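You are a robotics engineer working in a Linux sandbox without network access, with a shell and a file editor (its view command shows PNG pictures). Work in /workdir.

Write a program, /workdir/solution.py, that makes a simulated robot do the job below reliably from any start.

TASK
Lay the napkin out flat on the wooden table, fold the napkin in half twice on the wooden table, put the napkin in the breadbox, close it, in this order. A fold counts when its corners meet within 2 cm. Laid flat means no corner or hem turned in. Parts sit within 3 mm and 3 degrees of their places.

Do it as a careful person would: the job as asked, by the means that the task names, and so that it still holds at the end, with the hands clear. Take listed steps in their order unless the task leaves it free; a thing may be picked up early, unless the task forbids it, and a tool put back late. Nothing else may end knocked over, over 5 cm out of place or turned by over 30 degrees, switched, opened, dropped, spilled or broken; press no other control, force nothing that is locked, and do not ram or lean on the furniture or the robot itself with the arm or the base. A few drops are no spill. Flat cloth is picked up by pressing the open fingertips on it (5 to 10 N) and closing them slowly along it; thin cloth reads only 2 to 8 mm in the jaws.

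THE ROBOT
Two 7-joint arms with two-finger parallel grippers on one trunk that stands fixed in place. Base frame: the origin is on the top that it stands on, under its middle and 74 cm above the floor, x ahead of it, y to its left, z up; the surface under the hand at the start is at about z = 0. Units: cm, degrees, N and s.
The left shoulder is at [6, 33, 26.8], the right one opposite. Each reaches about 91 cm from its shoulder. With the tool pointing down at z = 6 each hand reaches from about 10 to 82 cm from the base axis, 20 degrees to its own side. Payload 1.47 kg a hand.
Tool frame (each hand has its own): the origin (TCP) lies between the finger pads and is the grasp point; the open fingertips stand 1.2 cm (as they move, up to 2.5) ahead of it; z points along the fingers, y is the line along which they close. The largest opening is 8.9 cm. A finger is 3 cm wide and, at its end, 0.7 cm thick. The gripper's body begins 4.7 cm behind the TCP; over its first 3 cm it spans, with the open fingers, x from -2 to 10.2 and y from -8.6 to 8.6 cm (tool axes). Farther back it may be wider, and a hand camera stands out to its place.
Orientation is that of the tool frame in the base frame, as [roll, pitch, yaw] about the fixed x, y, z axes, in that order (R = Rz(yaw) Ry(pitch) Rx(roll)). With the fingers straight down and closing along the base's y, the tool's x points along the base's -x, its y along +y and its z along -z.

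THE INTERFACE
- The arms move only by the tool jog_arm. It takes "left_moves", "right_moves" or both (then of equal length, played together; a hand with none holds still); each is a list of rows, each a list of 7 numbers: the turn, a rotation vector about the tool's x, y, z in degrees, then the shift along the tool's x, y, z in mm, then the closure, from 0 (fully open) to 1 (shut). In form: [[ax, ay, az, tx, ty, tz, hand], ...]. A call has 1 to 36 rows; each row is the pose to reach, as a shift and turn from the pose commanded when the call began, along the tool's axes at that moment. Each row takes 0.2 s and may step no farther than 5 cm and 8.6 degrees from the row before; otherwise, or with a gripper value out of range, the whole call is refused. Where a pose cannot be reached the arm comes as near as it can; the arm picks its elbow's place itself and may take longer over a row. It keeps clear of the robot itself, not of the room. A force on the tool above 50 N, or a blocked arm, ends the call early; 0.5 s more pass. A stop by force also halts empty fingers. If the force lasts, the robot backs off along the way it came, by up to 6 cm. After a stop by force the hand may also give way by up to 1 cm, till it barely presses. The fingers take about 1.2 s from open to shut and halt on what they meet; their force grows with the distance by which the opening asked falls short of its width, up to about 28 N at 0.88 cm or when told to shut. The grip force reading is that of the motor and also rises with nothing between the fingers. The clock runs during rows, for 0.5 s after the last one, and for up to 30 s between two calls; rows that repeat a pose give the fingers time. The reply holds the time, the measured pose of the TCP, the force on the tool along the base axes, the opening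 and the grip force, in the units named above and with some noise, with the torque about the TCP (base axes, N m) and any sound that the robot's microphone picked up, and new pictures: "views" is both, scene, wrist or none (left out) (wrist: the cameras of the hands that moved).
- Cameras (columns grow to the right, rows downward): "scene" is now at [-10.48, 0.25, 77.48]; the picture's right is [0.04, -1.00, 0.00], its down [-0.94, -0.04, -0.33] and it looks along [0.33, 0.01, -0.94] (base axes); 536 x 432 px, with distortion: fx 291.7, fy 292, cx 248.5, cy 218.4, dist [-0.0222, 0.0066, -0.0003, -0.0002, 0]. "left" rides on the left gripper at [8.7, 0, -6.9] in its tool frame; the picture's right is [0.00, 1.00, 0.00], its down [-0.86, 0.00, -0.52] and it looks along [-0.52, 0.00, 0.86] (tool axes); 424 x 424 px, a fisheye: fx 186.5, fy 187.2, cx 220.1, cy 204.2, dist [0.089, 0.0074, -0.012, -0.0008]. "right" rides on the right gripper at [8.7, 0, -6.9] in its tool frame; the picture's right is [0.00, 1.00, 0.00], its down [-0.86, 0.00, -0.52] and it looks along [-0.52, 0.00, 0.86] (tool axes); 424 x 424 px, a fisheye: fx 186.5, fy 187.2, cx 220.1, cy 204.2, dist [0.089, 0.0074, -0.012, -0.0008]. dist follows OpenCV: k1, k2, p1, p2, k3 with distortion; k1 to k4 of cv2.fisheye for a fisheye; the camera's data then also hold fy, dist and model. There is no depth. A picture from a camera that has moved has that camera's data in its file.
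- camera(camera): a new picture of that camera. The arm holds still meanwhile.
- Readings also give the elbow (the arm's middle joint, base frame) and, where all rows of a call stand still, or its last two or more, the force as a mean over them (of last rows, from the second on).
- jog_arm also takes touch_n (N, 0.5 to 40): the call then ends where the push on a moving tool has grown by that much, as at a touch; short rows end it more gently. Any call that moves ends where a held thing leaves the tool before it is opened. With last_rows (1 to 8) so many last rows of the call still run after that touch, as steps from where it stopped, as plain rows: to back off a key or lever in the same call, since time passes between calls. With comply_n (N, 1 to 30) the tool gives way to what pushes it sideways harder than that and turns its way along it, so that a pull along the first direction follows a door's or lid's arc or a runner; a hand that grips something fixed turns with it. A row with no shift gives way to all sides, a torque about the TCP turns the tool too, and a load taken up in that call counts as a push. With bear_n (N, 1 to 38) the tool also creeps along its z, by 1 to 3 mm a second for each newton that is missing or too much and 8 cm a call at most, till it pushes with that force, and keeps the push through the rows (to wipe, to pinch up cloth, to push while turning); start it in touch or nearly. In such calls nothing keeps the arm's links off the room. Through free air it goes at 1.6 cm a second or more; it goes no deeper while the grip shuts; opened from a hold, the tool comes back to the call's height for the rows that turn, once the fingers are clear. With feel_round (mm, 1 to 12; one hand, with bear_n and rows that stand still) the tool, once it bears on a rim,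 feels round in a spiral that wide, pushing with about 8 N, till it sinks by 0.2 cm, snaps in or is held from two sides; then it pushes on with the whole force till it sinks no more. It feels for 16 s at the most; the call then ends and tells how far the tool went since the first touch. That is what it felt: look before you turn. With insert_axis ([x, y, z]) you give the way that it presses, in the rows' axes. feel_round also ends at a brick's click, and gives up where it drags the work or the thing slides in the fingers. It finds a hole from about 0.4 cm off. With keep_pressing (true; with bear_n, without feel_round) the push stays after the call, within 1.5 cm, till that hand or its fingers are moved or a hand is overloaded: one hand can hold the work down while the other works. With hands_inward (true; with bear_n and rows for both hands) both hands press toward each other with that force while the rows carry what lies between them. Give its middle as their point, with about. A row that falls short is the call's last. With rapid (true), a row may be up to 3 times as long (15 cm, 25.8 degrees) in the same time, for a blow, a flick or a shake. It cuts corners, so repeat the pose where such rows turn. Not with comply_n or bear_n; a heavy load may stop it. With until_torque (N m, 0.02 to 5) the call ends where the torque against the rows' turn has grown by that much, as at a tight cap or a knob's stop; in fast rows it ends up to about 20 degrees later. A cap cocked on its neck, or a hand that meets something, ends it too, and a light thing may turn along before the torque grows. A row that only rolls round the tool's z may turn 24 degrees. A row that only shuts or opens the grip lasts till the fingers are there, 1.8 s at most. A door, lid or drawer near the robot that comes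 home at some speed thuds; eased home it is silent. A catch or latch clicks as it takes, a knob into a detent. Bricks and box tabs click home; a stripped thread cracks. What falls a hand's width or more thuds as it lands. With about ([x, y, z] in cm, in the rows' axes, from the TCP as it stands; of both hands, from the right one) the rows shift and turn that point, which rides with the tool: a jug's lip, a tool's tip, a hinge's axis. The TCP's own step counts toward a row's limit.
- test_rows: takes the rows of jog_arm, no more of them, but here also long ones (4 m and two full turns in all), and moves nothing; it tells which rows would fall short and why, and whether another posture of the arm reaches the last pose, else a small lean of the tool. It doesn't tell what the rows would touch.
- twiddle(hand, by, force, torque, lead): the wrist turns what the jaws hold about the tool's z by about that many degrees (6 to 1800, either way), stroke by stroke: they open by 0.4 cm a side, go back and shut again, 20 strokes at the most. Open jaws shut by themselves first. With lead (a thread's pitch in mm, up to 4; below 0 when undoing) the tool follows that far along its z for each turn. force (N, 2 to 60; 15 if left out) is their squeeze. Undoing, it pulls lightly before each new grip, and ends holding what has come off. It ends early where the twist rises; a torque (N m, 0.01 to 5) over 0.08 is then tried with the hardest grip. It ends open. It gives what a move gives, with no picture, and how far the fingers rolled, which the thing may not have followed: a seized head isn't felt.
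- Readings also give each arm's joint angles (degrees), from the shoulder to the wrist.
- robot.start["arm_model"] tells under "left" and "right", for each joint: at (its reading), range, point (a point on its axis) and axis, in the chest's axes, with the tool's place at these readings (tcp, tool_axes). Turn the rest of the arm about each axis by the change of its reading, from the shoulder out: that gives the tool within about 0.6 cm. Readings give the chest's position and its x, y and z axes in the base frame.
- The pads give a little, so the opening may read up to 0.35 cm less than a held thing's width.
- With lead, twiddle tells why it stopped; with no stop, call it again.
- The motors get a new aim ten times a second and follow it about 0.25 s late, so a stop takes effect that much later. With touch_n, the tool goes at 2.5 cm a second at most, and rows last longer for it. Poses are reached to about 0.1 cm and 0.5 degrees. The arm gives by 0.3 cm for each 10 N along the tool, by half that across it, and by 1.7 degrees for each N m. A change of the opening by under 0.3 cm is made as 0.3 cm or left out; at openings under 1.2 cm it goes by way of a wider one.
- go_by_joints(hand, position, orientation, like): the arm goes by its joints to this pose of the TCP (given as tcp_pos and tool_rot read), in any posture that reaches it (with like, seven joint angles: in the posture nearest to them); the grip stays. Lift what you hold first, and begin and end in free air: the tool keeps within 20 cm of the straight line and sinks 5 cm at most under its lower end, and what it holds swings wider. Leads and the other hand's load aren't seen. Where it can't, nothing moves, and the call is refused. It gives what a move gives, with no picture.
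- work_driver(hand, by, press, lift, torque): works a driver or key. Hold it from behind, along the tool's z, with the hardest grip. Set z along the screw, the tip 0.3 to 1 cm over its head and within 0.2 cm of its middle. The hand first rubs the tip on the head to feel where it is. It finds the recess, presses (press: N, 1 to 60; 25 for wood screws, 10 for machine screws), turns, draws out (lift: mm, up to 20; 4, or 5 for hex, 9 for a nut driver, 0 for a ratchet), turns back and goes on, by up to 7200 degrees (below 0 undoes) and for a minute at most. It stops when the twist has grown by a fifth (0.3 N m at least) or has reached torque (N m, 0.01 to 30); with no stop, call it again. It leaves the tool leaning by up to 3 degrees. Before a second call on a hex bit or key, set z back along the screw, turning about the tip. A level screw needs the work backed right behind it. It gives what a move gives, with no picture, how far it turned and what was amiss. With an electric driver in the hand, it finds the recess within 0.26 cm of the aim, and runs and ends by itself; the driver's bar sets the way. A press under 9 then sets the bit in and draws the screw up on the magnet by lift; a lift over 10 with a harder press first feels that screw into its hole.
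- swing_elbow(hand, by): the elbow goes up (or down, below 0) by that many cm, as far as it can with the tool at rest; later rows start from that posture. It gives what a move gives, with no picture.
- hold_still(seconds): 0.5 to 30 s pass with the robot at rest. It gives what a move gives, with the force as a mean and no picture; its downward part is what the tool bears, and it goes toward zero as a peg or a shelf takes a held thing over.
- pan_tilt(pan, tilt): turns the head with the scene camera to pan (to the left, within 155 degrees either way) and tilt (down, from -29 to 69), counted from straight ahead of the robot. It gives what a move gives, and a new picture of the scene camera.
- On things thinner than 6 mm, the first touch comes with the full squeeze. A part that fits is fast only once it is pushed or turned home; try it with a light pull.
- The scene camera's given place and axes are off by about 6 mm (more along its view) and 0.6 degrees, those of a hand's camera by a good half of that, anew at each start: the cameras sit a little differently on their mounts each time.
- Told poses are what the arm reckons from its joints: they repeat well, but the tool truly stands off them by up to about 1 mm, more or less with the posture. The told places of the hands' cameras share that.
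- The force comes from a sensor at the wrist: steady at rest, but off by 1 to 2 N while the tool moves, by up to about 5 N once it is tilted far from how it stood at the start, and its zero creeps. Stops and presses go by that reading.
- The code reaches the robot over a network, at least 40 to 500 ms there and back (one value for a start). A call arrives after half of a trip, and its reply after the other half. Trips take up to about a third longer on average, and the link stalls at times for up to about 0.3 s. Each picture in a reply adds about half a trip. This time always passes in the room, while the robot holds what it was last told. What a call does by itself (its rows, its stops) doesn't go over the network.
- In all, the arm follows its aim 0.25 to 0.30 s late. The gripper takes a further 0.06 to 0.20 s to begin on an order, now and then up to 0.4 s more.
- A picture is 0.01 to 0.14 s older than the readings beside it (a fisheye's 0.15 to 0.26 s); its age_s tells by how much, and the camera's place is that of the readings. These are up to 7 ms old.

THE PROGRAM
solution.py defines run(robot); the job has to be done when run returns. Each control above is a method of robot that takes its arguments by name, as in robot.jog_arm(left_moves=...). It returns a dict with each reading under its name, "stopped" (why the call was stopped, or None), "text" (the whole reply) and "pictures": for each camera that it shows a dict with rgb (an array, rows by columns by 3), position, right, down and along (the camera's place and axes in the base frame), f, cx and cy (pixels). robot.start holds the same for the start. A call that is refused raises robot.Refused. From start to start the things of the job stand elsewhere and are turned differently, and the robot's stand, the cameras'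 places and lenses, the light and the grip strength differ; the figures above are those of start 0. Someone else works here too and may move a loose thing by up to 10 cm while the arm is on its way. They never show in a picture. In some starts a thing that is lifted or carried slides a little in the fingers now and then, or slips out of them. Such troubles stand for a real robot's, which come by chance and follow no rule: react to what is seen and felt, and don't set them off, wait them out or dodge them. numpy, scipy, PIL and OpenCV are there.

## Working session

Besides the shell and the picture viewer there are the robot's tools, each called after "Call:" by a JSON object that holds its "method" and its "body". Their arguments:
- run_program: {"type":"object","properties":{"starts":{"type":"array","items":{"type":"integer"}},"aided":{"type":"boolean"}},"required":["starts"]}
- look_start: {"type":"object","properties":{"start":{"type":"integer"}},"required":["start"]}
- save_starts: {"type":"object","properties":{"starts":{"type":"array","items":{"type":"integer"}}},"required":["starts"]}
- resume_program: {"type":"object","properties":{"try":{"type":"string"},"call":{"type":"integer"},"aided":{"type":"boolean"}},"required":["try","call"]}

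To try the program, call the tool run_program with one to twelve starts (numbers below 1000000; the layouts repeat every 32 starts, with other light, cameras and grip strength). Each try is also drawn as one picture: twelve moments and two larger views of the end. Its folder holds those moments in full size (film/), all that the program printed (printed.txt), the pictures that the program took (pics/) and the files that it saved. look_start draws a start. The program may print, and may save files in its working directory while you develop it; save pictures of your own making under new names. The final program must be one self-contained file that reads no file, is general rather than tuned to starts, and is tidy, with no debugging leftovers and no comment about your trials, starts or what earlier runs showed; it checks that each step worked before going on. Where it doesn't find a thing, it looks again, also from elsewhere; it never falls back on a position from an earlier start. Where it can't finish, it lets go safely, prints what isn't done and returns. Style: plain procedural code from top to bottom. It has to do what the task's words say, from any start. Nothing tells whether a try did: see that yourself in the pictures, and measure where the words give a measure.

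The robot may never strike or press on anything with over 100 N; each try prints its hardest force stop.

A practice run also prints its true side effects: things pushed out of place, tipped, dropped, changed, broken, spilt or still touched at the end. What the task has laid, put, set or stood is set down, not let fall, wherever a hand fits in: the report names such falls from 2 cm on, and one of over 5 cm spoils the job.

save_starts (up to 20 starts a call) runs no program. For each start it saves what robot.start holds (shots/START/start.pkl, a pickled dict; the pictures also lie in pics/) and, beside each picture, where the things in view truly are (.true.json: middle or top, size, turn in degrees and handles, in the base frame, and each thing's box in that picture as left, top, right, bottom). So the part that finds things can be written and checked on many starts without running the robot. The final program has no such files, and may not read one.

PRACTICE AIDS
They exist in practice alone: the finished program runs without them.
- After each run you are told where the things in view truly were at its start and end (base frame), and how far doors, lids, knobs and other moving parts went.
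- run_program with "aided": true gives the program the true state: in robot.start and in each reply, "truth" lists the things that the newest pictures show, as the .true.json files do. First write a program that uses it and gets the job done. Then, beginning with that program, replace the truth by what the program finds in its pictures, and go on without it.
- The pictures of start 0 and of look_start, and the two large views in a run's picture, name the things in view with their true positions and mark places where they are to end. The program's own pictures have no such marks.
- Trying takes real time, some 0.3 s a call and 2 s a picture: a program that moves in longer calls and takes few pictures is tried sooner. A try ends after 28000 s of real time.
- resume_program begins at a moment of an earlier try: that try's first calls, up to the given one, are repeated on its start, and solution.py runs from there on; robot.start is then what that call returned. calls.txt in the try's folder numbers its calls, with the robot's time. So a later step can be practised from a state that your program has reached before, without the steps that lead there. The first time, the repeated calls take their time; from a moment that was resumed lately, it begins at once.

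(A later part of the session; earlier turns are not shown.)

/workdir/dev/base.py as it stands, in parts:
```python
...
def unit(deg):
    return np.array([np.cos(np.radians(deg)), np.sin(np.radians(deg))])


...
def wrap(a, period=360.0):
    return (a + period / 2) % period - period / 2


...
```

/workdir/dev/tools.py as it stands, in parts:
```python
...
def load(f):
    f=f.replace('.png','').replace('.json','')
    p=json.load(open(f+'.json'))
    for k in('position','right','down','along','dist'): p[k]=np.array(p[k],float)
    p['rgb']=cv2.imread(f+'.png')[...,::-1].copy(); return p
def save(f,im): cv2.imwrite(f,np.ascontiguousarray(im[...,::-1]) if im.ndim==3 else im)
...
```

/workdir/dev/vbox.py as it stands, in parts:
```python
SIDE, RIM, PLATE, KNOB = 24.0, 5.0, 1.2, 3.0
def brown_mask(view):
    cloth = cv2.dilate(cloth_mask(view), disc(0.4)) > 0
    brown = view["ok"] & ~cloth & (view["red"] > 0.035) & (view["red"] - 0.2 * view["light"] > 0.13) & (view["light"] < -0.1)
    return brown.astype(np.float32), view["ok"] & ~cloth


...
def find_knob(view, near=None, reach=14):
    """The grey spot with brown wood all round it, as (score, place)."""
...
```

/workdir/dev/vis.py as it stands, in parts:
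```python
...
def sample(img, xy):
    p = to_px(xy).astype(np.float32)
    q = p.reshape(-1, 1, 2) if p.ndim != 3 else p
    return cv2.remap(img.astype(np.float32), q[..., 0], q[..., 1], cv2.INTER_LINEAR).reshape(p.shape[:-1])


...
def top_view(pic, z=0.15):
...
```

View /workdir/pics/a.png

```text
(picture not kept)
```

```bash
cd /workdir; cat dev/e9.py dev/e6.py; python - <<'E'
import json,glob
for s in range(32):
    f=sorted(glob.glob(f'shots/{s}/pics/*scene.true.json') or glob.glob(f'shots/{s}/**/*scene*.true.json',recursive=True))[0]
    t=json.load(open(f)); t=t['things'] if isinstance(t,dict) else t
    d={x['name']:x for x in t}
    g=lambda n:(d[n].get('centre') , d[n].get('turn_deg',d[n].get('turn'))) if n in d else None
    print(s,g('breadbox'),g('breadbox lid'),g('napkin'))
print(json.dumps(d['breadbox']),json.dumps(d.get('breadbox lid')))
E
```

```text
def tr(name):
    t = S["truth"][name]
    log("    ", name, t.get("centre"), t.get("yaw"), t.get("tilt"), t.get("foot_top_z"))
    return np.array(t["centre"][:2]), wrap(t["yaw"], 90)


def run(robot):
    begin(robot)
    b, byaw = tr("breadbox")
    move({"right": P([30, -38], 25, 150)})
    swing("left", P([36, 20], 28, 0)); move({"left": S["left"]})
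    snap("left", "zone")
    l, lyaw = tr("breadbox lid")
    for cam in (0, -90, 90):
        swing("left", P(b + unit(cam) * -4, 19, cam)); move({"left": S["left"]})
        snap("left", f"box{cam}")
    for cam in (90, -90, 0):
        swing("left", P(l + unit(cam) * -4, 15.2, cam)); move({"left": S["left"]})
        snap("left", f"lid{cam}")
    move({"left": [P(l, 12, lyaw), P(l, 4.0, lyaw)]}, grips={"left": closure(6)})
    snap("left", "at")
    play({"left": [S["left"]] * 2}, grips={"left": 1})
    show("grip", "left"); snap("left", "grip"); tr("breadbox lid")
    move({"left": [P(l, 14, lyaw), P(b + [0, 20], 14, byaw)]})
    note(robot.hold_still(seconds=0.5))
    show("carry", "left"); snap("left", "carry"); tr("breadbox lid")
    swing("right", P(b + [-8, -20], 12, -110, (0, -40)))
    snap("right", "side"); snap("scene", "side")
    swing("right", P([25, -45], 20, -90))
    k = int(round(l[1] * 10 + b[1] + S["truth"]["napkin"]["centre"][0] * 10)) % 4
    for e in ([0, 0], [0.2, 0], [0, 0.4], [0.7, 0.7]):
        move({"left": [P(b + e, 14, byaw), P(b + e, 10, byaw)]})
        move({"left": P(b + e, 6, byaw)}, step=0.5, touch_n=4)
        show(f"touch {e}", "left"); log(S["last"]["text"]); snap("left", "touch"); tr("breadbox lid"); tr("breadbox")
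    move({"left": [P(b, 14, byaw), P(b + [0.4, 0], 10, byaw)]})
    move({"left": P(b + [0.4, 0], 6, byaw)}, step=0.5, touch_n=3)
    play({"left": [S["left"]] * 2}, grips={"left": closure(6)})
    move({"left": [P(b, 15, 0), P(b + [-4, 0], 19, 0), P(b + [-4, 0], 19, 0)]}, grips={"left": 0})
    snap("left", "closed"); tr("breadbox lid"); tr("breadbox")
def corners():
    return np.array(S["truth"]["napkin"]["own_corners"])[:, :2]


def at(q, z):
    return np.r_[q[:2], z, q[3:]]


def pinch(poses, width=4.0, seq=(0,)):
    move({h: [at(q, 9), at(q, 3.1)] for h, q in poses.items()}, grips={h: closure(width) for h in poses})
    show("above")
    g = [closure(w) for w in [width] * 4 + list(seq)]
    play({h: [S[h] + [0, 0, 0, 0.3 * (i % 2), 0, 0] for i in range(len(g))] for h in poses}, grips={h: g for h in poses}, bear_n=7)
    show("pinch", *poses)


def let_go(ds, width=3.0, sweep=0.0):
    play({h: [S[h]] for h in ds}, grips={h: closure(width) for h in ds})
    move({h: [S[h] + np.r_[d * sweep, 0.8, 0, 0, 0], S[h] + np.r_[d * sweep, 9, 0, 0, 0]] for h, d in ds.items()}, step=2.5)


def look(tag, xy, z=24):
    move({"left": [P(xy, z, 0)] * 2, "right": P([30, -8], 18, -45)}, grips={"left": 0})
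    snap("left", tag); show(tag, *HANDS); nap()


def relay(tag, yb, insets, seq, turn=1, sweep=0.0, width=3.0):
    k = corners()
    k = k[np.argsort(k[:, 1])[:2]]
    a, b = k[np.argsort(k[:, 0])]
    pinch({"right": P(a + unit(45) * insets[0], 3, -45), "left": P(b + unit(135) * insets[1], 3, 45)}, seq=seq)
    snap("right", tag + "p"); snap("left", tag + "p"); nap()
    gap = np.linalg.norm(S["left"][:2] - S["right"][:2]) - 1.5
    xr = 22
    xl = xr + gap
    c = lambda t: 45 - 90 * t * turn
    move({"right": [air("right", [xr + 1, yb + 14], 18, -c(0.3)), air("right", [xr, yb + 6], 36, -c(0.5)), air("right", [xr, yb + 1], 35, -c(0.5))],
          "left": [air("left", [xl + 1, yb + 14], 18, c(0.3)), air("left", [xl, yb + 6], 36, c(0.5)), air("left", [xl, yb + 1], 35, c(0.5))]})
    show("hang", *HANDS)
    move({"right": [P([xr, yb + 12], 23, -c(0.7), (0, -10)), P([xr, yb + 29], 7, -c(1), (0, -10)), P([xr, yb + 34.5], 3.2, -c(1), (0, -10))],
          "left": [air("left", [xl, yb + 12], 23, c(0.7)), air("left", [xl, yb + 29], 7, c(1)), P([xl, yb + 34.5], 3.0, c(1))]}, step=2.5)
    snap("right", tag + "d"); snap("left", tag + "d"); show("down", *HANDS); nap()
    let_go({"right": unit(135), "left": unit(45)}, width, sweep)
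    look(tag + "flat", [37, yb + 20], 27)


def run(robot):
    begin(robot)
    show("begin", *HANDS); nap()
    yb = 3
    swing("right", P([26, 5], 14, -45))
    relay("A", yb, (1.7, 1.7), (3, 2, 1, 0, 0), 1, 0, 4)
    relay("B", yb, (0.8, 0.8), (0,), 1, 0, 4)
    relay("C", yb, (1.3, 1.3), (3.4, 2.8, 2.2, 1.6, 1, 0, 0, 0), 1, 2, 3)
0 ([38.3, -14.0, 2.5], None) ([39.3, 58.0, 2.1], None) ([7.6, 58.5, 1.8], None)
1 ([43.3, -14.0, 2.5], None) ([46.6, 62.4, 2.1], None) ([13.9, 54.2, 1.9], None)
2 ([38.3, -14.0, 2.5], None) ([39.3, 58.0, 2.1], None) ([9.6, 59.9, 1.8], None)
3 ([38.3, -9.0, 2.5], None) ([39.3, 63.0, 2.1], None) ([9.7, 67.7, 1.9], None)
4 ([38.3, -14.0, 2.5], None) ([41.4, 55.1, 2.1], None) ([8.4, 54.2, 1.7], None)
5 ([38.3, -19.0, 2.5], None) ([41.5, 59.4, 2.1], None) ([9.7, 52.8, 1.9], None)
6 ([38.3, -9.0, 2.5], None) ([41.1, 60.1, 2.1], None) ([8.6, 66.9, 2.0], None)
7 ([43.3, -14.0, 2.5], None) ([45.2, 66.3, 2.1], None) ([13.2, 55.5, 2.0], None)
8 ([43.3, -9.0, 2.5], None) ([44.3, 63.0, 2.1], None) ([15.6, 60.9, 1.7], None)
9 ([43.3, -19.0, 2.5], None) ([44.3, 53.0, 2.1], None) ([13.8, 55.3, 1.7], None)
10 ([43.3, -14.0, 2.5], None) ([44.3, 58.0, 2.1], None) ([12.0, 54.1, 2.2], None)
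11 ([43.3, -14.0, 2.5], None) ([44.3, 58.0, 2.1], None) ([12.3, 57.2, 1.7], None)
12 ([43.3, -9.0, 2.5], None) ([44.3, 63.0, 2.1], None) ([14.1, 61.1, 2.0], None)
13 ([43.3, -14.0, 2.5], None) ([44.3, 58.0, 2.1], None) ([14.5, 60.0, 2.0], None)
14 ([38.3, -19.0, 2.5], None) ([39.3, 53.0, 2.1], None) ([10.2, 51.8, 2.0], None)
15 ([38.3, -14.0, 2.5], None) ([39.3, 58.0, 2.1], None) ([10.2, 57.0, 1.8], None)
16 ([38.3, -9.0, 2.5], None) ([39.3, 63.0, 2.1], None) ([7.5, 61.0, 2.0], None)
17 ([43.3, -9.0, 2.5], None) ([44.3, 63.0, 2.1], None) ([15.2, 62.5, 1.7], None)
18 ([43.3, -9.0, 2.5], None) ([45.9, 60.3, 2.1], None) ([18.7, 63.4, 1.8], None)
19 ([43.3, -19.0, 2.5], None) ([44.3, 53.0, 2.1], None) ([11.5, 51.6, 1.8], None)
20 ([43.3, -9.0, 2.5], None) ([44.3, 63.0, 2.1], None) ([17.1, 55.9, 1.8], None)
21 ([38.3, -19.0, 2.5], None) ([39.3, 53.0, 2.1], None) ([7.3, 54.8, 2.0], None)
22 ([43.3, -9.0, 2.5], None) ([46.3, 63.5, 2.1], None) ([18.7, 63.4, 1.8], None)
23 ([43.3, -14.0, 2.5], None) ([44.3, 58.0, 2.1], None) ([16.4, 58.6, 1.6], None)
24 ([43.3, -14.0, 2.5], None) ([44.3, 58.0, 2.1], None) ([15.5, 63.2, 1.9], None)
25 ([43.3, -19.0, 2.5], None) ([44.3, 53.0, 2.1], None) ([13.1, 50.2, 2.2], None)
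26 ([43.3, -14.0, 2.5], None) ([44.3, 58.0, 2.1], None) ([15.3, 56.0, 1.8], None)
27 ([43.3, -14.0, 2.5], None) ([44.3, 58.0, 2.1], None) ([13.3, 54.7, 1.8], None)
28 ([43.3, -14.0, 2.5], None) ([46.2, 50.1, 2.1], None) ([18.7, 58.4, 1.8], None)
29 ([38.3, -19.0, 2.5], None) ([40.3, 46.5, 2.1], None) ([9.3, 53.4, 2.0], None)
30 ([38.3, -19.0, 2.5], None) ([39.3, 53.0, 2.1], None) ([10.2, 54.1, 1.7], None)
31 ([43.3, -14.0, 2.5], None) ([44.3, 58.0, 2.1], None) ([16.0, 60.4, 1.6], None)
{"name": "breadbox", "centre": [43.3, -14.0, 2.5], "size": [24.0, 24.0, 5.0], "yaw": 90.0, "tilt": 0, "foot_top_z": [0.0, 5.0], "box": [251, 122, 324, 185]} {"name": "breadbox lid", "centre": [44.3, 58.0, 2.1], "size": [24.0, 24.0, 4.2], "yaw": 90.0, "tilt": 0, "foot_top_z": [0.0, 4.2], "box": [51, 127, 127, 183]}
```

```bash
cd /workdir; for r in 010 011; do echo == $r; cat runs/${r}_start8/log.txt | sed 's/joint angles.*//' | cut -c1-200; done; python dev/stg.py pics/a.png '.(p|m|d|r|flat)' 20 1.3 7 runs/011_start8
```

```text
== 010
[begin] call=0 t=126.4 real=-0
     left [38.  22.9 27.9  0.  -0.   0.1] force=[-0.3, 0.0, -0.1] grip_width=3.0 
     right [ 30.1 -11.   24.8  90.1   0.1   0.1] force=[-0.1, 0.3, 0.0] grip_width=3.0 
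     napkin ([[59.0, 42.4, 0.5], [55.5, 11.7, 1.6], [22.1, 12.7, 0.1], [26.5, 43.2, 0.1]], 0.9, 1.6)
[above] call=2 t=133.0 real=9
[pinch] call=3 t=136.3 real=21
     right [ 23.9  14.1   2.6 -45.3  -0.2  -0.6] force=[5.6, 1.0, 6.0] grip_width=0.2 
     left [54.2 13.   2.6 45.2  0.4 -0.4] force=[-4.9, 1.5, 6.6] grip_width=0.24 
     napkin ([[58.8, 43.0, 0.4], [53.8, 12.7, 2.0], [23.9, 14.0, 0.2], [26.5, 43.2, 0.1]], 0.92, 2.0)
[hang] call=6 t=140.3 real=42
     left [50.6  4.  34.7 -0.  -0.3  0.1] force=[-0.2, 0.2, -0.2] grip_width=0.24 
     right [21.7  4.1 34.6  0.3  0.5  0.5] force=[0.1, 0.4, -0.1] grip_width=0.2 
[down] call=9 t=145.1 real=71
     left [ 51.   37.5   3.  -44.9  -0.1   0.2] force=[-0.5, 0.0, -0.1] grip_width=0.24 
     right [22.  37.5  3.2 45.  -0.4 -9.8] force=[0.4, 0.2, 0.2] grip_width=0.2 
     napkin ([[52.5, 6.0, 0.1], [50.6, 38.0, 2.4], [22.2, 38.0, 0.8], [20.1, 8.7, 0.5]], 0.93, 2.4)
[Aflat] call=13 t=153.2 real=88
     left [37.  22.9 27.  -0.  -0.2  0.1] force=[-0.1, 0.2, -0.4] grip_width=8.88 
     right [ 30.   -8.   17.9 -44.7   0.3  -0.1] force=[-0.1, 0.2, 0.0] grip_width=4.0 
     napkin ([[52.5, 6.0, 0.1], [52.2, 39.7, 0.1], [20.6, 39.3, 1.4], [20.1, 8.7, 0.6]], 0.96, 1.4)
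[above] call=14 t=156.3 real=92
[pinch] call=15 t=158.6 real=100
     right [ 21.2   9.6   2.6 -45.5  -0.8  -0.8] force=[5.9, 0.4, 7.0] grip_width=0.2 
     left [51.7  6.5  2.6 45.1  0.6 -0.4] force=[-9.4, 2.9, 12.1] grip_width=0.16 
     napkin ([[51.7, 6.5, 0.0], [52.5, 38.0, 0.1], [21.2, 38.3, 1.5], [21.2, 9.5, 1.5]], 0.94, 2.1)
[hang] call=18 t=162.7 real=122
     left [51.1  4.3 34.5 -0.  -0.3  0.5] force=[-0.1, -0.1, -0.4] grip_width=0.16 
     right [22.   4.1 34.6  0.3  0.9  0.9] force=[-0.1, 0.3, -0.1] grip_width=0.2 
[down] call=21 t=167.8 real=152
     left [ 51.2  37.7   3.2 -44.8   0.   -0.1] force=[0.0, -0.2, 0.1] grip_width=0.16 
     right [ 22.2  37.7   3.3  45.   -0.2 -10.1] force=[-0.2, -0.1, 0.1] grip_width=0.2 
     napkin ([[51.1, 37.7, 0.6], [49.3, 10.8, 0.1], [18.1, 7.0, 0.1], [22.3, 37.8, 2.1]], 0.93, 2.4)
[Bflat] call=25 t=175.7 real=163
     left [37.  23.  27.  -0.2 -0.1  0. ] force=[0.0, 0.3, -0.1] grip_width=8.88 
     right [ 29.9  -8.   18.  -45.1  -0.2  -0.1] force=[-0.1, 0.3, 0.4] grip_width=4.0 
     napkin ([[50.2, 37.9, 1.2], [49.3, 10.8, 0.1], [18.1, 7.0, 0.1], [20.5, 39.6, 1.1]], 0.94, 1.6)
[above] call=26 t=178.6 real=166
[pinch] call=27 t=181.8 real=174
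     right [ 19.1   8.2   2.6 -45.1  -0.1  -0.1] force=[1.3, -0.8, 9.0] grip_width=0.24 
     left [48.5 11.6  2.7 45.3  0.1  0.1] force=[-0.9, 0.0, 7.4] grip_width=0.28 
     napkin ([[50.2, 37.0, 1.6], [48.0, 11.5, 0.0], [19.2, 8.0, 0.4], [20.4, 37.9, 1.1]], 0.91, 1.6)
[hang] call=30 t=185.6 real=189
     left [50.   4.  34.6  0.2  0.1 -0.1] force=[-0.5, -0.3, -0.4] grip_width=0.2 
     right [22.   3.9 34.5  0.3  0.2  0.1] force=[0.2, 0.3, 0.5] grip_width=0.2 
[down] call=33 t=190.3 real=213
     left [ 50.1  37.6   3.  -45.    0.    0.3] force=[-0.4, 0.4, -0.2] grip_width=0.2 
     right [21.9 37.5  3.1 45.  -0.  -9.6] force=[-0.2, 0.4, 0.5] grip_width=0.2 
     napkin ([[54.8, 16.3, 0.1], [45.7, 34.3, 0.1], [22.1, 37.9, 1.0], [25.3, 8.3, 0.1]], 0.83, 3.3)
   stopped: stopped in row 5 (left hand): the arm was blocked (arm near the other arm); the commanded pose is now the measured one
[Cflat] call=37 t=198.3 real=228
     left [36.8 23.  26.8 -0.  -0.  -0.1] force=[0.2, 0.1, -0.1] grip_width=8.88 
     right [ 29.9  -8.2  17.9 -45.1  -0.1   0.4] force=[0.1, 0.5, 0.6] grip_width=3.0 
     napkin ([[54.8, 16.3, 0.1], [45.6, 34.1, 0.2], [20.9, 39.3, 1.5], [25.3, 8.3, 0.1]], 0.84, 3.3)
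== 011
[pinch] call=3 t=136.0 real=-0
     right [ 24.4  15.1   2.6 -44.6   0.   -0.3] force=[-1.3, -1.3, 7.1] grip_width=0.2 
     left [53.4 13.9  2.6 44.8 -0.5 -0.1] force=[0.2, -1.1, 6.2] grip_width=0.2 
     napkin ([[59.0, 43.2, 0.6], [53.0, 13.5, 2.0], [25.1, 14.3, 1.1], [26.5, 43.1, 0.1]], 0.9, 2.0)
[down] call=9 t=145.9 real=60
     left [ 51.2  38.5   3.  -44.9   0.1  -0.2] force=[-0.2, 0.0, 0.3] grip_width=0.24 
     right [ 22.5  38.5   3.2  45.3   0.1 -10.2] force=[0.1, 0.1, 0.2] grip_width=0.2 
     napkin ([[53.0, 6.8, 0.2], [50.6, 39.0, 2.4], [23.4, 39.7, 2.0], [19.9, 9.6, 1.0]], 0.95, 2.5)
[Aflat] call=13 t=154.4 real=80
     left [37.  23.1 27.  -0.1  0.1 -0.1] force=[-0.2, 0.3, -0.2] grip_width=8.88 
     right [ 30.   -8.   18.  -44.9  -0.1  -0.1] force=[-0.2, 0.2, -0.1] grip_width=4.0 
     napkin ([[53.0, 6.8, 0.2], [52.7, 40.7, 0.1], [20.9, 41.9, 1.3], [19.9, 9.6, 1.0]], 0.97, 1.4)
   rect [[18.899999618530273, 8.600000381469727], [53.0, 7.300000190734863], [54.29999923706055, 41.20000076293945], [20.200000762939453, 42.5]]
[pinch] call=15 t=160.3 real=91
     right [ 21.2  11.1   2.6 -45.    0.1  -0.4] force=[-1.5, -1.6, 8.4] grip_width=0.28 
     left [50.9  9.4  2.6 45.2 -0.4  0.4] force=[-0.6, -0.8, 6.9] grip_width=0.16 
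     napkin ([[50.6, 9.1, 0.0], [52.9, 40.3, 0.1], [21.3, 41.6, 1.2], [21.2, 11.0, 1.1]], 0.95, 1.4)
[mid] call=20 t=164.6 real=117
     left [ 51.7  31.8   9.6 -22.6   0.3  -0.1] force=[-0.3, 0.1, -0.4] grip_width=0.16 
     right [22.1 32.9  9.6 22.4 -0.1 -7.5] force=[0.1, 0.2, -0.1] grip_width=0.2 
     napkin ([[51.2, 32.0, 7.0], [52.9, 40.3, 0.1], [21.3, 41.6, 1.2], [22.2, 33.1, 8.0]], 0.52, 8.3)
[down] call=23 t=167.2 real=134
     left [ 52.2  39.    3.1 -44.8  -0.    0.1] force=[-0.3, 0.2, 0.4] grip_width=0.16 
     right [22.4 40.3  3.2 45.   0.3 -9.9] force=[0.2, 0.2, 0.0] grip_width=0.2 
     napkin ([[51.7, 39.4, 0.5], [53.2, 41.7, 0.1], [21.0, 41.9, 1.1], [22.4, 40.5, 1.7]], 0.48, 1.8)
   stopped: stopped in row 4 (left hand): the arm was blocked (arm near the other arm); the commanded pose is now the measured one
[Bflat] call=27 t=175.8 real=156
     left [36.8 29.  21.7 -0.2  0.4 -0. ] force=[0.1, 0.3, 0.0] grip_width=8.84 
     right [ 29.9  -8.1  17.9 -44.9  -0.1   0.1] force=[0.0, 0.4, 0.2] grip_width=4.0 
     napkin ([[52.2, 39.8, 1.7], [53.8, 41.7, 0.1], [20.8, 42.2, 1.0], [21.7, 41.5, 1.5]], 0.49, 1.7)
   rect [[20.399999618530273, 26.100000381469727], [54.29999923706055, 24.600000381469727], [55.099998474121094, 41.29999923706055], [21.100000381469727, 42.79999923706055]]
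   SHORT right 8.916275866587833 [  53.9   26.4    3.2 -112.     0.     0. ] [  51.5   22.7   10.9 -112.    -0.1    0. ] ['right hand out of reach, approached as far as the arm can: row 1 (row 1: the 
   SHORT left 8.455247314431308 [ 54.1  40.3   3.2 135.    0.    0. ] [ 53.   40.8  11.6 135.2  -0.2   0.1] ['right hand out of reach, approached as far as the arm can: row 1 (row 1: the arm is stretc
[pinch] call=31 t=188.2 real=171
     right [  49.5   23.5    9.4 -111.8   -0.    -0.1] force=[0.0, 0.4, 0.3] grip_width=0.0 
     left [ 51.5  39.2  10.  135.3  -0.1   0.1] force=[0.1, 0.3, -0.2] grip_width=0.0 
     napkin ([[52.2, 39.8, 1.7], [53.8, 41.7, 0.1], [20.8, 42.2, 1.0], [21.7, 41.5, 1.5]], 0.49, 1.7)
[mid] call=36 t=192.3 real=181
     left [30.3 40.4 12.3 67.5 15.  -0.3] force=[0.2, -0.1, 0.1] grip_width=0.0 
     right [ 29.3  27.1  12.  -62.   -0.1   0. ] force=[-0.1, 0.3, 0.4] grip_width=0.0 
     napkin ([[52.2, 39.8, 1.7], [53.8, 41.7, 0.1], [20.8, 42.2, 1.0], [21.7, 41.5, 1.5]], 0.49, 1.7)
[down] call=39 t=195.2 real=194
     left [23.2 40.7  3.6 45.  19.8  0.2] force=[0.0, 0.0, -0.3] grip_width=0.0 
     right [ 22.5  28.3   3.4 -44.8   0.   -0.1] force=[0.0, 0.3, 0.3] grip_width=0.0 
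     napkin ([[52.2, 39.8, 1.7], [53.8, 41.7, 0.1], [20.8, 42.1, 1.0], [21.7, 41.5, 1.4]], 0.49, 1.7)
[Cflat] call=43 t=202.9 real=215
     left [34.1 30.  20.  -0.1  0.3  0.1] force=[-0.1, 0.3, -0.4] grip_width=8.88 
     right [ 30.   -7.9  18.  -45.1   0.    0. ] force=[0.0, 0.5, 0.3] grip_width=4.0 
     napkin ([[52.2, 39.8, 1.7], [53.8, 41.7, 0.1], [20.8, 42.1, 1.0], [21.7, 41.5, 1.5]], 0.49, 1.7)
   rect [[20.399999618530273, 26.100000381469727], [54.5, 24.600000381469727], [55.20000076293945, 41.29999923706055], [21.100000381469727, 42.79999923706055]]
   SHORT right 9.039959496639652 [ 53.1  27.1   3.2 -90.    0.    0. ] [ 51.3  22.8  10.9 -90.   -0.1  -0. ] ['right hand out of reach, approached as far as the arm can: row 1 (row 1: the arm is stret
   SHORT left 8.485757960513267 [53.8 38.8  3.2 90.   0.   0. ] [53.  40.  11.6 90.2 -0.3  0.1] ['right hand out of reach, approached as far as the arm can: row 1 (row 1: the arm is stretched; short b
[pinch] call=47 t=214.3 real=236
     right [ 49.1  22.8   9.5 -90.    0.   -0.3] force=[-0.2, 0.4, 0.3] grip_width=0.0 
     left [50.8 40.1 10.  90.3 -0.2 -0.1] force=[-0.3, 0.2, -0.2] grip_width=0.0 
     napkin ([[52.2, 39.8, 1.7], [53.8, 41.7, 0.1], [20.8, 42.1, 1.0], [21.7, 41.5, 1.5]], 0.49, 1.7)
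[down] call=53 t=224.1 real=264
     left [48.3 -0.3  4.2 90.2  0.  -0.1] force=[-0.3, 0.2, -0.2] grip_width=0.0 
     right [ 48.3 -17.6   4.1 -90.    0.3   0.3] force=[0.1, 0.5, 0.5] grip_width=0.0 
     napkin ([[52.2, 39.8, 1.7], [53.8, 41.7, 0.1], [20.8, 42.1, 1.0], [21.7, 41.5, 1.5]], 0.49, 1.7)
     napkin ([[52.2, 39.8, 1.7], [53.8, 41.7, 0.1], [20.8, 42.1, 1.0], [21.7, 41.5, 1.5]], 0.49, 1.7)
```

View /workdir/pics/a.png

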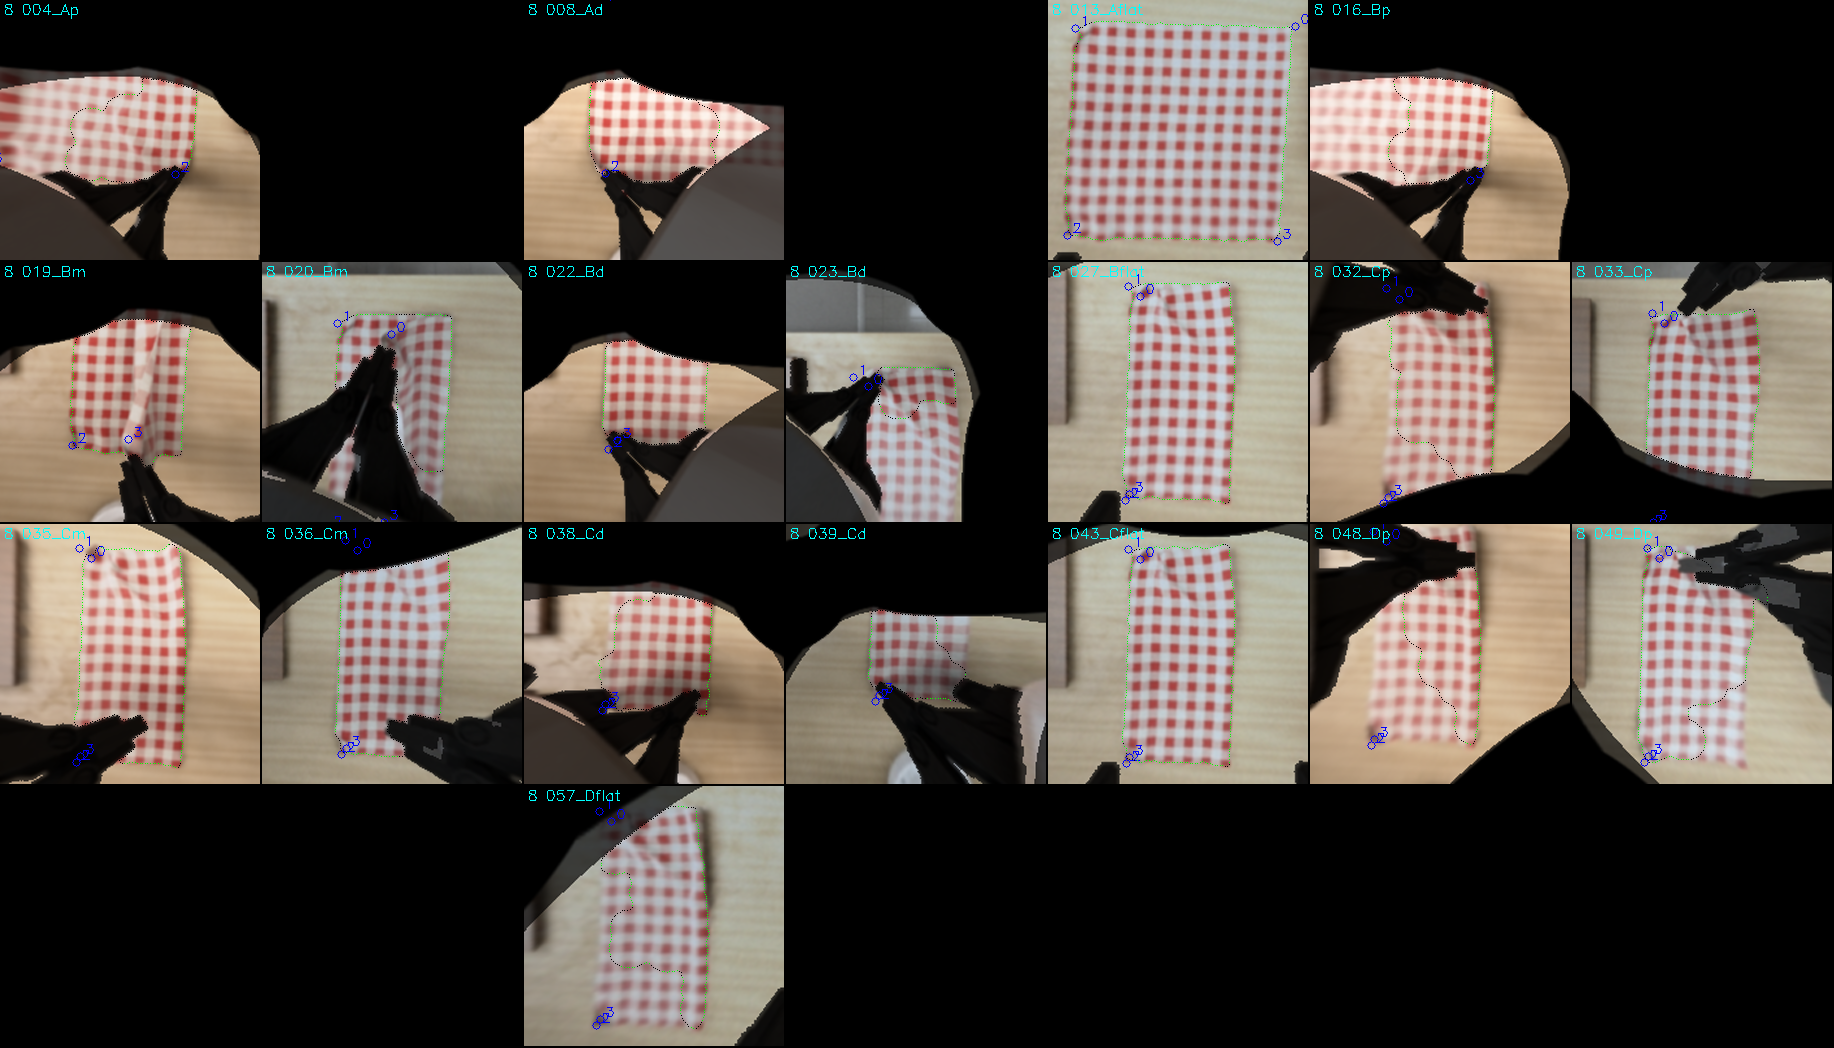

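```bash
cd /workdir; cat > dev/t_sq.py <<'E'
exec(open('/workdir/dev/tools.py').read())
import sys
def find_sq(view, top, near, reach=11):
    brown, seen = brown_mask(view)
    tone = np.where(seen, 4 * np.clip(view["red"], 0, 0.3) - 0.5 * np.clip(view["light"], -1.6, 0.3), np.nan)
    tone[(view["yellow"] + view["red"] < -0.2)] = -0.0
    eye = view["eye"]
    along = np.linspace(-11, 11, 12)
    def score(centres, yaw):
        total = 0
        for k in range(4):
            n, t = unit(yaw + 90 * k), unit(yaw + 90 * k + 90)
            p = centres[:, None] + n * SIDE / 2 + along[:, None] * t
            z = np.where((eye[:2] - centres) @ n > SIDE / 2, 0, top)[:, None, None]
            p = eye[:2] + (p - eye[:2]) * eye[2] / (eye[2] - z)
            total = total + np.nan_to_num(np.clip(sample(tone, p - 0.7 * n) - sample(tone, p + 0.7 * n), -0.3, 0.6), nan=0.1).mean(1) / 4
        return total
    best = (0.0, near, 0.0)
    for reach, step, turns in ((reach, 1.0, np.arange(-45, 45, 5.0)), (1, 0.2, np.arange(-4, 4.1, 1))):
        grid = best[1] + np.stack(np.meshgrid(*[np.arange(-reach, reach + 0.01, step)] * 2), -1).reshape(-1, 2)
        for yaw in best[2] + turns:
            s = score(grid, yaw)
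            if s.max() > best[0]:
                best = (float(s.max()), grid[s.argmax()], float(yaw))
    return best
ims=[]
for f in sorted(glob.glob('runs/01[34]_*/k*_zone.pkl')+glob.glob('runs/014_*/k*_u1[45].pkl')):
    d=pickle.load(open(f,'rb')); tr=d['truth']; v=top_view(d['pic'],0)
    out=f[5:]+' eye '+str(v['eye'].round(0))
    for n,top in(('breadbox',RIM),('breadbox lid',PLATE)):
        if n not in tr: continue
        c=np.array(tr[n]['centre'][:2])
        for fn in(find_squares,find_sq):
            s,p,y=fn(v,top,c+[3.3,-4.1]); out+=f' | {s:.2f} e={np.linalg.norm(p-c):4.1f} y={wrap(y-tr[n]["yaw"],90):4.0f}'
    ks,k=find_knob(top_view(d['pic'],3.5)); out+=f' knob {ks:.2f} {np.linalg.norm(k-c):.1f}'
    print(out)
    if '014_start2' in f: ims.append(np.clip(v['rgb'],0,255).astype(np.uint8)); ims.append(np.dstack([np.clip(128+v[k]*s,0,255) for k,s in(('red',500),('red',500),('red',500))]).astype(np.uint8)); ims.append(np.dstack([np.clip(128+v['light']*100,0,255)]*3).astype(np.uint8))
save('pics/a.png',grid(ims,3)[::2,::2])
print(tr['wooden table'])
E
python dev/t_sq.py
```

```text
013_start0/k004_zone.pkl eye [45. 20. 35.] | 0.46 e= 0.3 y=   0 | 0.45 e= 0.3 y=   0 | 0.47 e= 0.4 y=   0 | 0.47 e= 0.4 y=   0 knob 0.72 0.3
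013_start1/k004_zone.pkl eye [45. 20. 35.] | 0.38 e= 0.3 y=   1 | 0.36 e= 0.3 y=   1 | 0.30 e= 0.1 y=   0 | 0.28 e= 0.1 y=   0 knob 0.31 0.4
013_start13/k004_zone.pkl eye [45. 20. 35.] | 0.37 e= 0.7 y=   1 | 0.35 e= 0.7 y=   1 | 0.40 e= 0.7 y=   0 | 0.40 e= 0.7 y=   0 knob 0.73 1.2
013_start16/k004_zone.pkl eye [45. 20. 35.] | 0.42 e= 0.7 y=   0 | 0.42 e= 0.7 y=   0 | 0.25 e= 1.0 y=   0 | 0.24 e= 1.0 y=   0 knob 0.15 74.0
013_start22/k004_zone.pkl eye [45. 20. 35.] | 0.44 e= 0.7 y=  -1 | 0.43 e= 0.7 y=  -1 | 0.30 e= 0.7 y=   0 | 0.28 e= 0.7 y=   0 knob 0.10 66.0
013_start25/k004_zone.pkl eye [45. 20. 35.] | 0.35 e= 1.1 y=  -1 | 0.32 e= 1.1 y=  -1 | 0.39 e= 0.1 y=   0 | 0.38 e= 0.1 y=   0 knob 0.79 0.8
013_start28/k004_zone.pkl eye [45. 20. 35.] | 0.40 e= 0.9 y=   0 | 0.38 e= 0.9 y=   0 | 0.35 e= 0.3 y=  -1 | 0.35 e= 0.1 y=  -1 knob 0.95 1.0
013_start29/k004_zone.pkl eye [45. 20. 35.] | 0.38 e= 1.2 y=   1 | 0.36 e= 1.2 y=   1 | 0.35 e= 0.1 y=   1 | 0.35 e= 0.1 y=   1 knob 0.11 60.2
013_start4/k004_zone.pkl eye [45. 20. 35.] | 0.42 e= 1.3 y=   0 | 0.42 e= 1.3 y=   0 | 0.43 e= 0.6 y=   1 | 0.43 e= 0.6 y=   1 knob 0.92 0.4
013_start5/k004_zone.pkl eye [45. 20. 35.] | 0.39 e= 0.6 y=   0 | 0.36 e= 0.6 y=   0 | 0.38 e= 0.4 y=   0 | 0.37 e= 0.4 y=   0 knob 0.82 0.4
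013_start7/k004_zone.pkl eye [45. 20. 35.] | 0.38 e= 0.1 y=   1 | 0.36 e= 0.1 y=   1 | 0.31 e= 0.6 y=   0 | 0.28 e= 0.5 y=   0 knob 0.04 70.9
013_start9/k004_zone.pkl eye [45. 20. 35.] | 0.35 e= 0.9 y=  -1 | 0.32 e= 0.9 y=  -1 | 0.39 e= 0.7 y=   0 | 0.39 e= 0.7 y=   0 knob 0.64 0.5
014_start0/k007_zone.pkl eye [48. 45. 37.] | 0.31 e= 0.5 y=   2 | 0.26 e= 0.3 y=   2 | 0.59 e= 0.3 y=   0 | 0.59 e= 0.3 y=   0 knob 0.69 0.2
014_start0/k010_zone.pkl eye [49.  0. 37.] | 0.59 e= 0.6 y=   0 | 0.59 e= 0.5 y=   0 | 0.35 e= 0.1 y=  -1 | 0.32 e= 0.1 y=  -1 knob 0.47 0.3
014_start0/k013_u14.pkl eye [ 1. 66. 29.] | 0.26 e= 0.9 y=   4 | 0.26 e= 0.9 y=   4 | 0.37 e= 0.5 y=   0 | 0.37 e= 0.5 y=   0 knob 0.62 2.0
014_start0/k022_u15.pkl eye [45. 19. 34.] | 0.49 e= 0.1 y=  -1 | 0.47 e= 0.1 y=  -1 | 0.46 e= 0.1 y=   0 | 0.46 e= 0.1 y=   0 knob 0.74 0.4
014_start2/k007_zone.pkl eye [48. 46. 37.] | 0.30 e= 0.6 y=   3 | 0.25 e= 0.6 y=   3 | 0.48 e= 0.1 y=  -1 | 0.54 e= 0.3 y=   1 knob 0.78 0.4
014_start2/k010_zone.pkl eye [49.  0. 37.] | 0.54 e= 0.1 y=   0 | 0.54 e= 0.1 y=   0 | 0.32 e= 0.9 y=   0 | 0.30 e= 0.9 y=   1 knob 0.47 1.7
014_start2/k012_zone.pkl eye [48. 26. 37.] | 0.46 e= 0.6 y=   1 | 0.45 e= 0.6 y=   1 | 0.44 e= 0.6 y=   0 | 0.49 e= 0.3 y=   0 knob 0.81 1.1
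014_start2/k014_zone.pkl eye [49. 65. 37.] | 0.10 e= 2.2 y=  -8 | 0.03 e= 5.1 y=  36 | 0.54 e= 0.3 y=   0 | 0.56 e= 0.3 y=   0 knob 0.76 0.1
014_start8/k007_zone.pkl eye [48. 45. 38.] | 0.31 e= 0.7 y=   0 | 0.31 e= 0.4 y=  -3 | 0.45 e= 0.5 y=   1 | 0.45 e= 0.5 y=   1 knob 0.91 0.9
014_start8/k010_zone.pkl eye [48.  0. 38.] | 0.54 e= 0.1 y=  -1 | 0.54 e= 0.1 y=  -1 | 0.21 e= 1.1 y=  -2 | 0.22 e= 1.1 y=  -2 knob 0.01 76.6
014_start8/k013_u14.pkl eye [27. 54. 32.] | 0.31 e= 0.5 y=   1 | 0.28 e= 1.0 y=   0 | 0.37 e= 0.5 y=   1 | 0.37 e= 0.5 y=   1 knob 0.76 0.2
014_start8/k015_u14.pkl eye [14. 66. 30.] | 0.12 e= 5.6 y=   3 | 0.08 e= 8.0 y=  -3 | 0.49 e= 0.3 y=   0 | 0.49 e= 0.3 y=   1 knob 0.48 0.7
014_start8/k024_u15.pkl eye [46. 24. 35.] | 0.41 e= 0.7 y=   0 | 0.40 e= 0.7 y=   0 | 0.34 e= 0.5 y=   0 | 0.32 e= 0.6 y=  -1 knob 0.41 1.6
014_start9/k007_zone.pkl eye [49. 45. 37.] | 0.22 e= 0.9 y=  -3 | 0.16 e= 0.7 y=  -3 | 0.55 e= 0.1 y=  -1 | 0.55 e= 0.1 y=  -1 knob 0.62 0.1
014_start9/k010_zone.pkl eye [48. -0. 37.] | 0.60 e= 0.5 y=   0 | 0.60 e= 0.5 y=   0 | 0.31 e= 0.4 y=  -1 | 0.29 e= 0.3 y=  -1 knob 0.32 0.3
014_start9/k013_u14.pkl eye [28. 53. 31.] | 0.28 e= 1.2 y=   2 | 0.22 e= 1.3 y=  -1 | 0.52 e= 0.1 y=  -1 | 0.52 e= 0.1 y=  -1 knob 0.68 0.4
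014_start9/k022_u15.pkl eye [46. 13. 34.] | 0.43 e= 0.5 y=   0 | 0.41 e= 0.5 y=   0 | 0.37 e= 0.1 y=   0 | 0.36 e= 0.1 y=   0 knob 0.69 0.8
{'name': 'wooden table', 'top': [20.3, 11.0, 0.0], 'size': [142.0, 78.0], 'yaw': -90.0}
```

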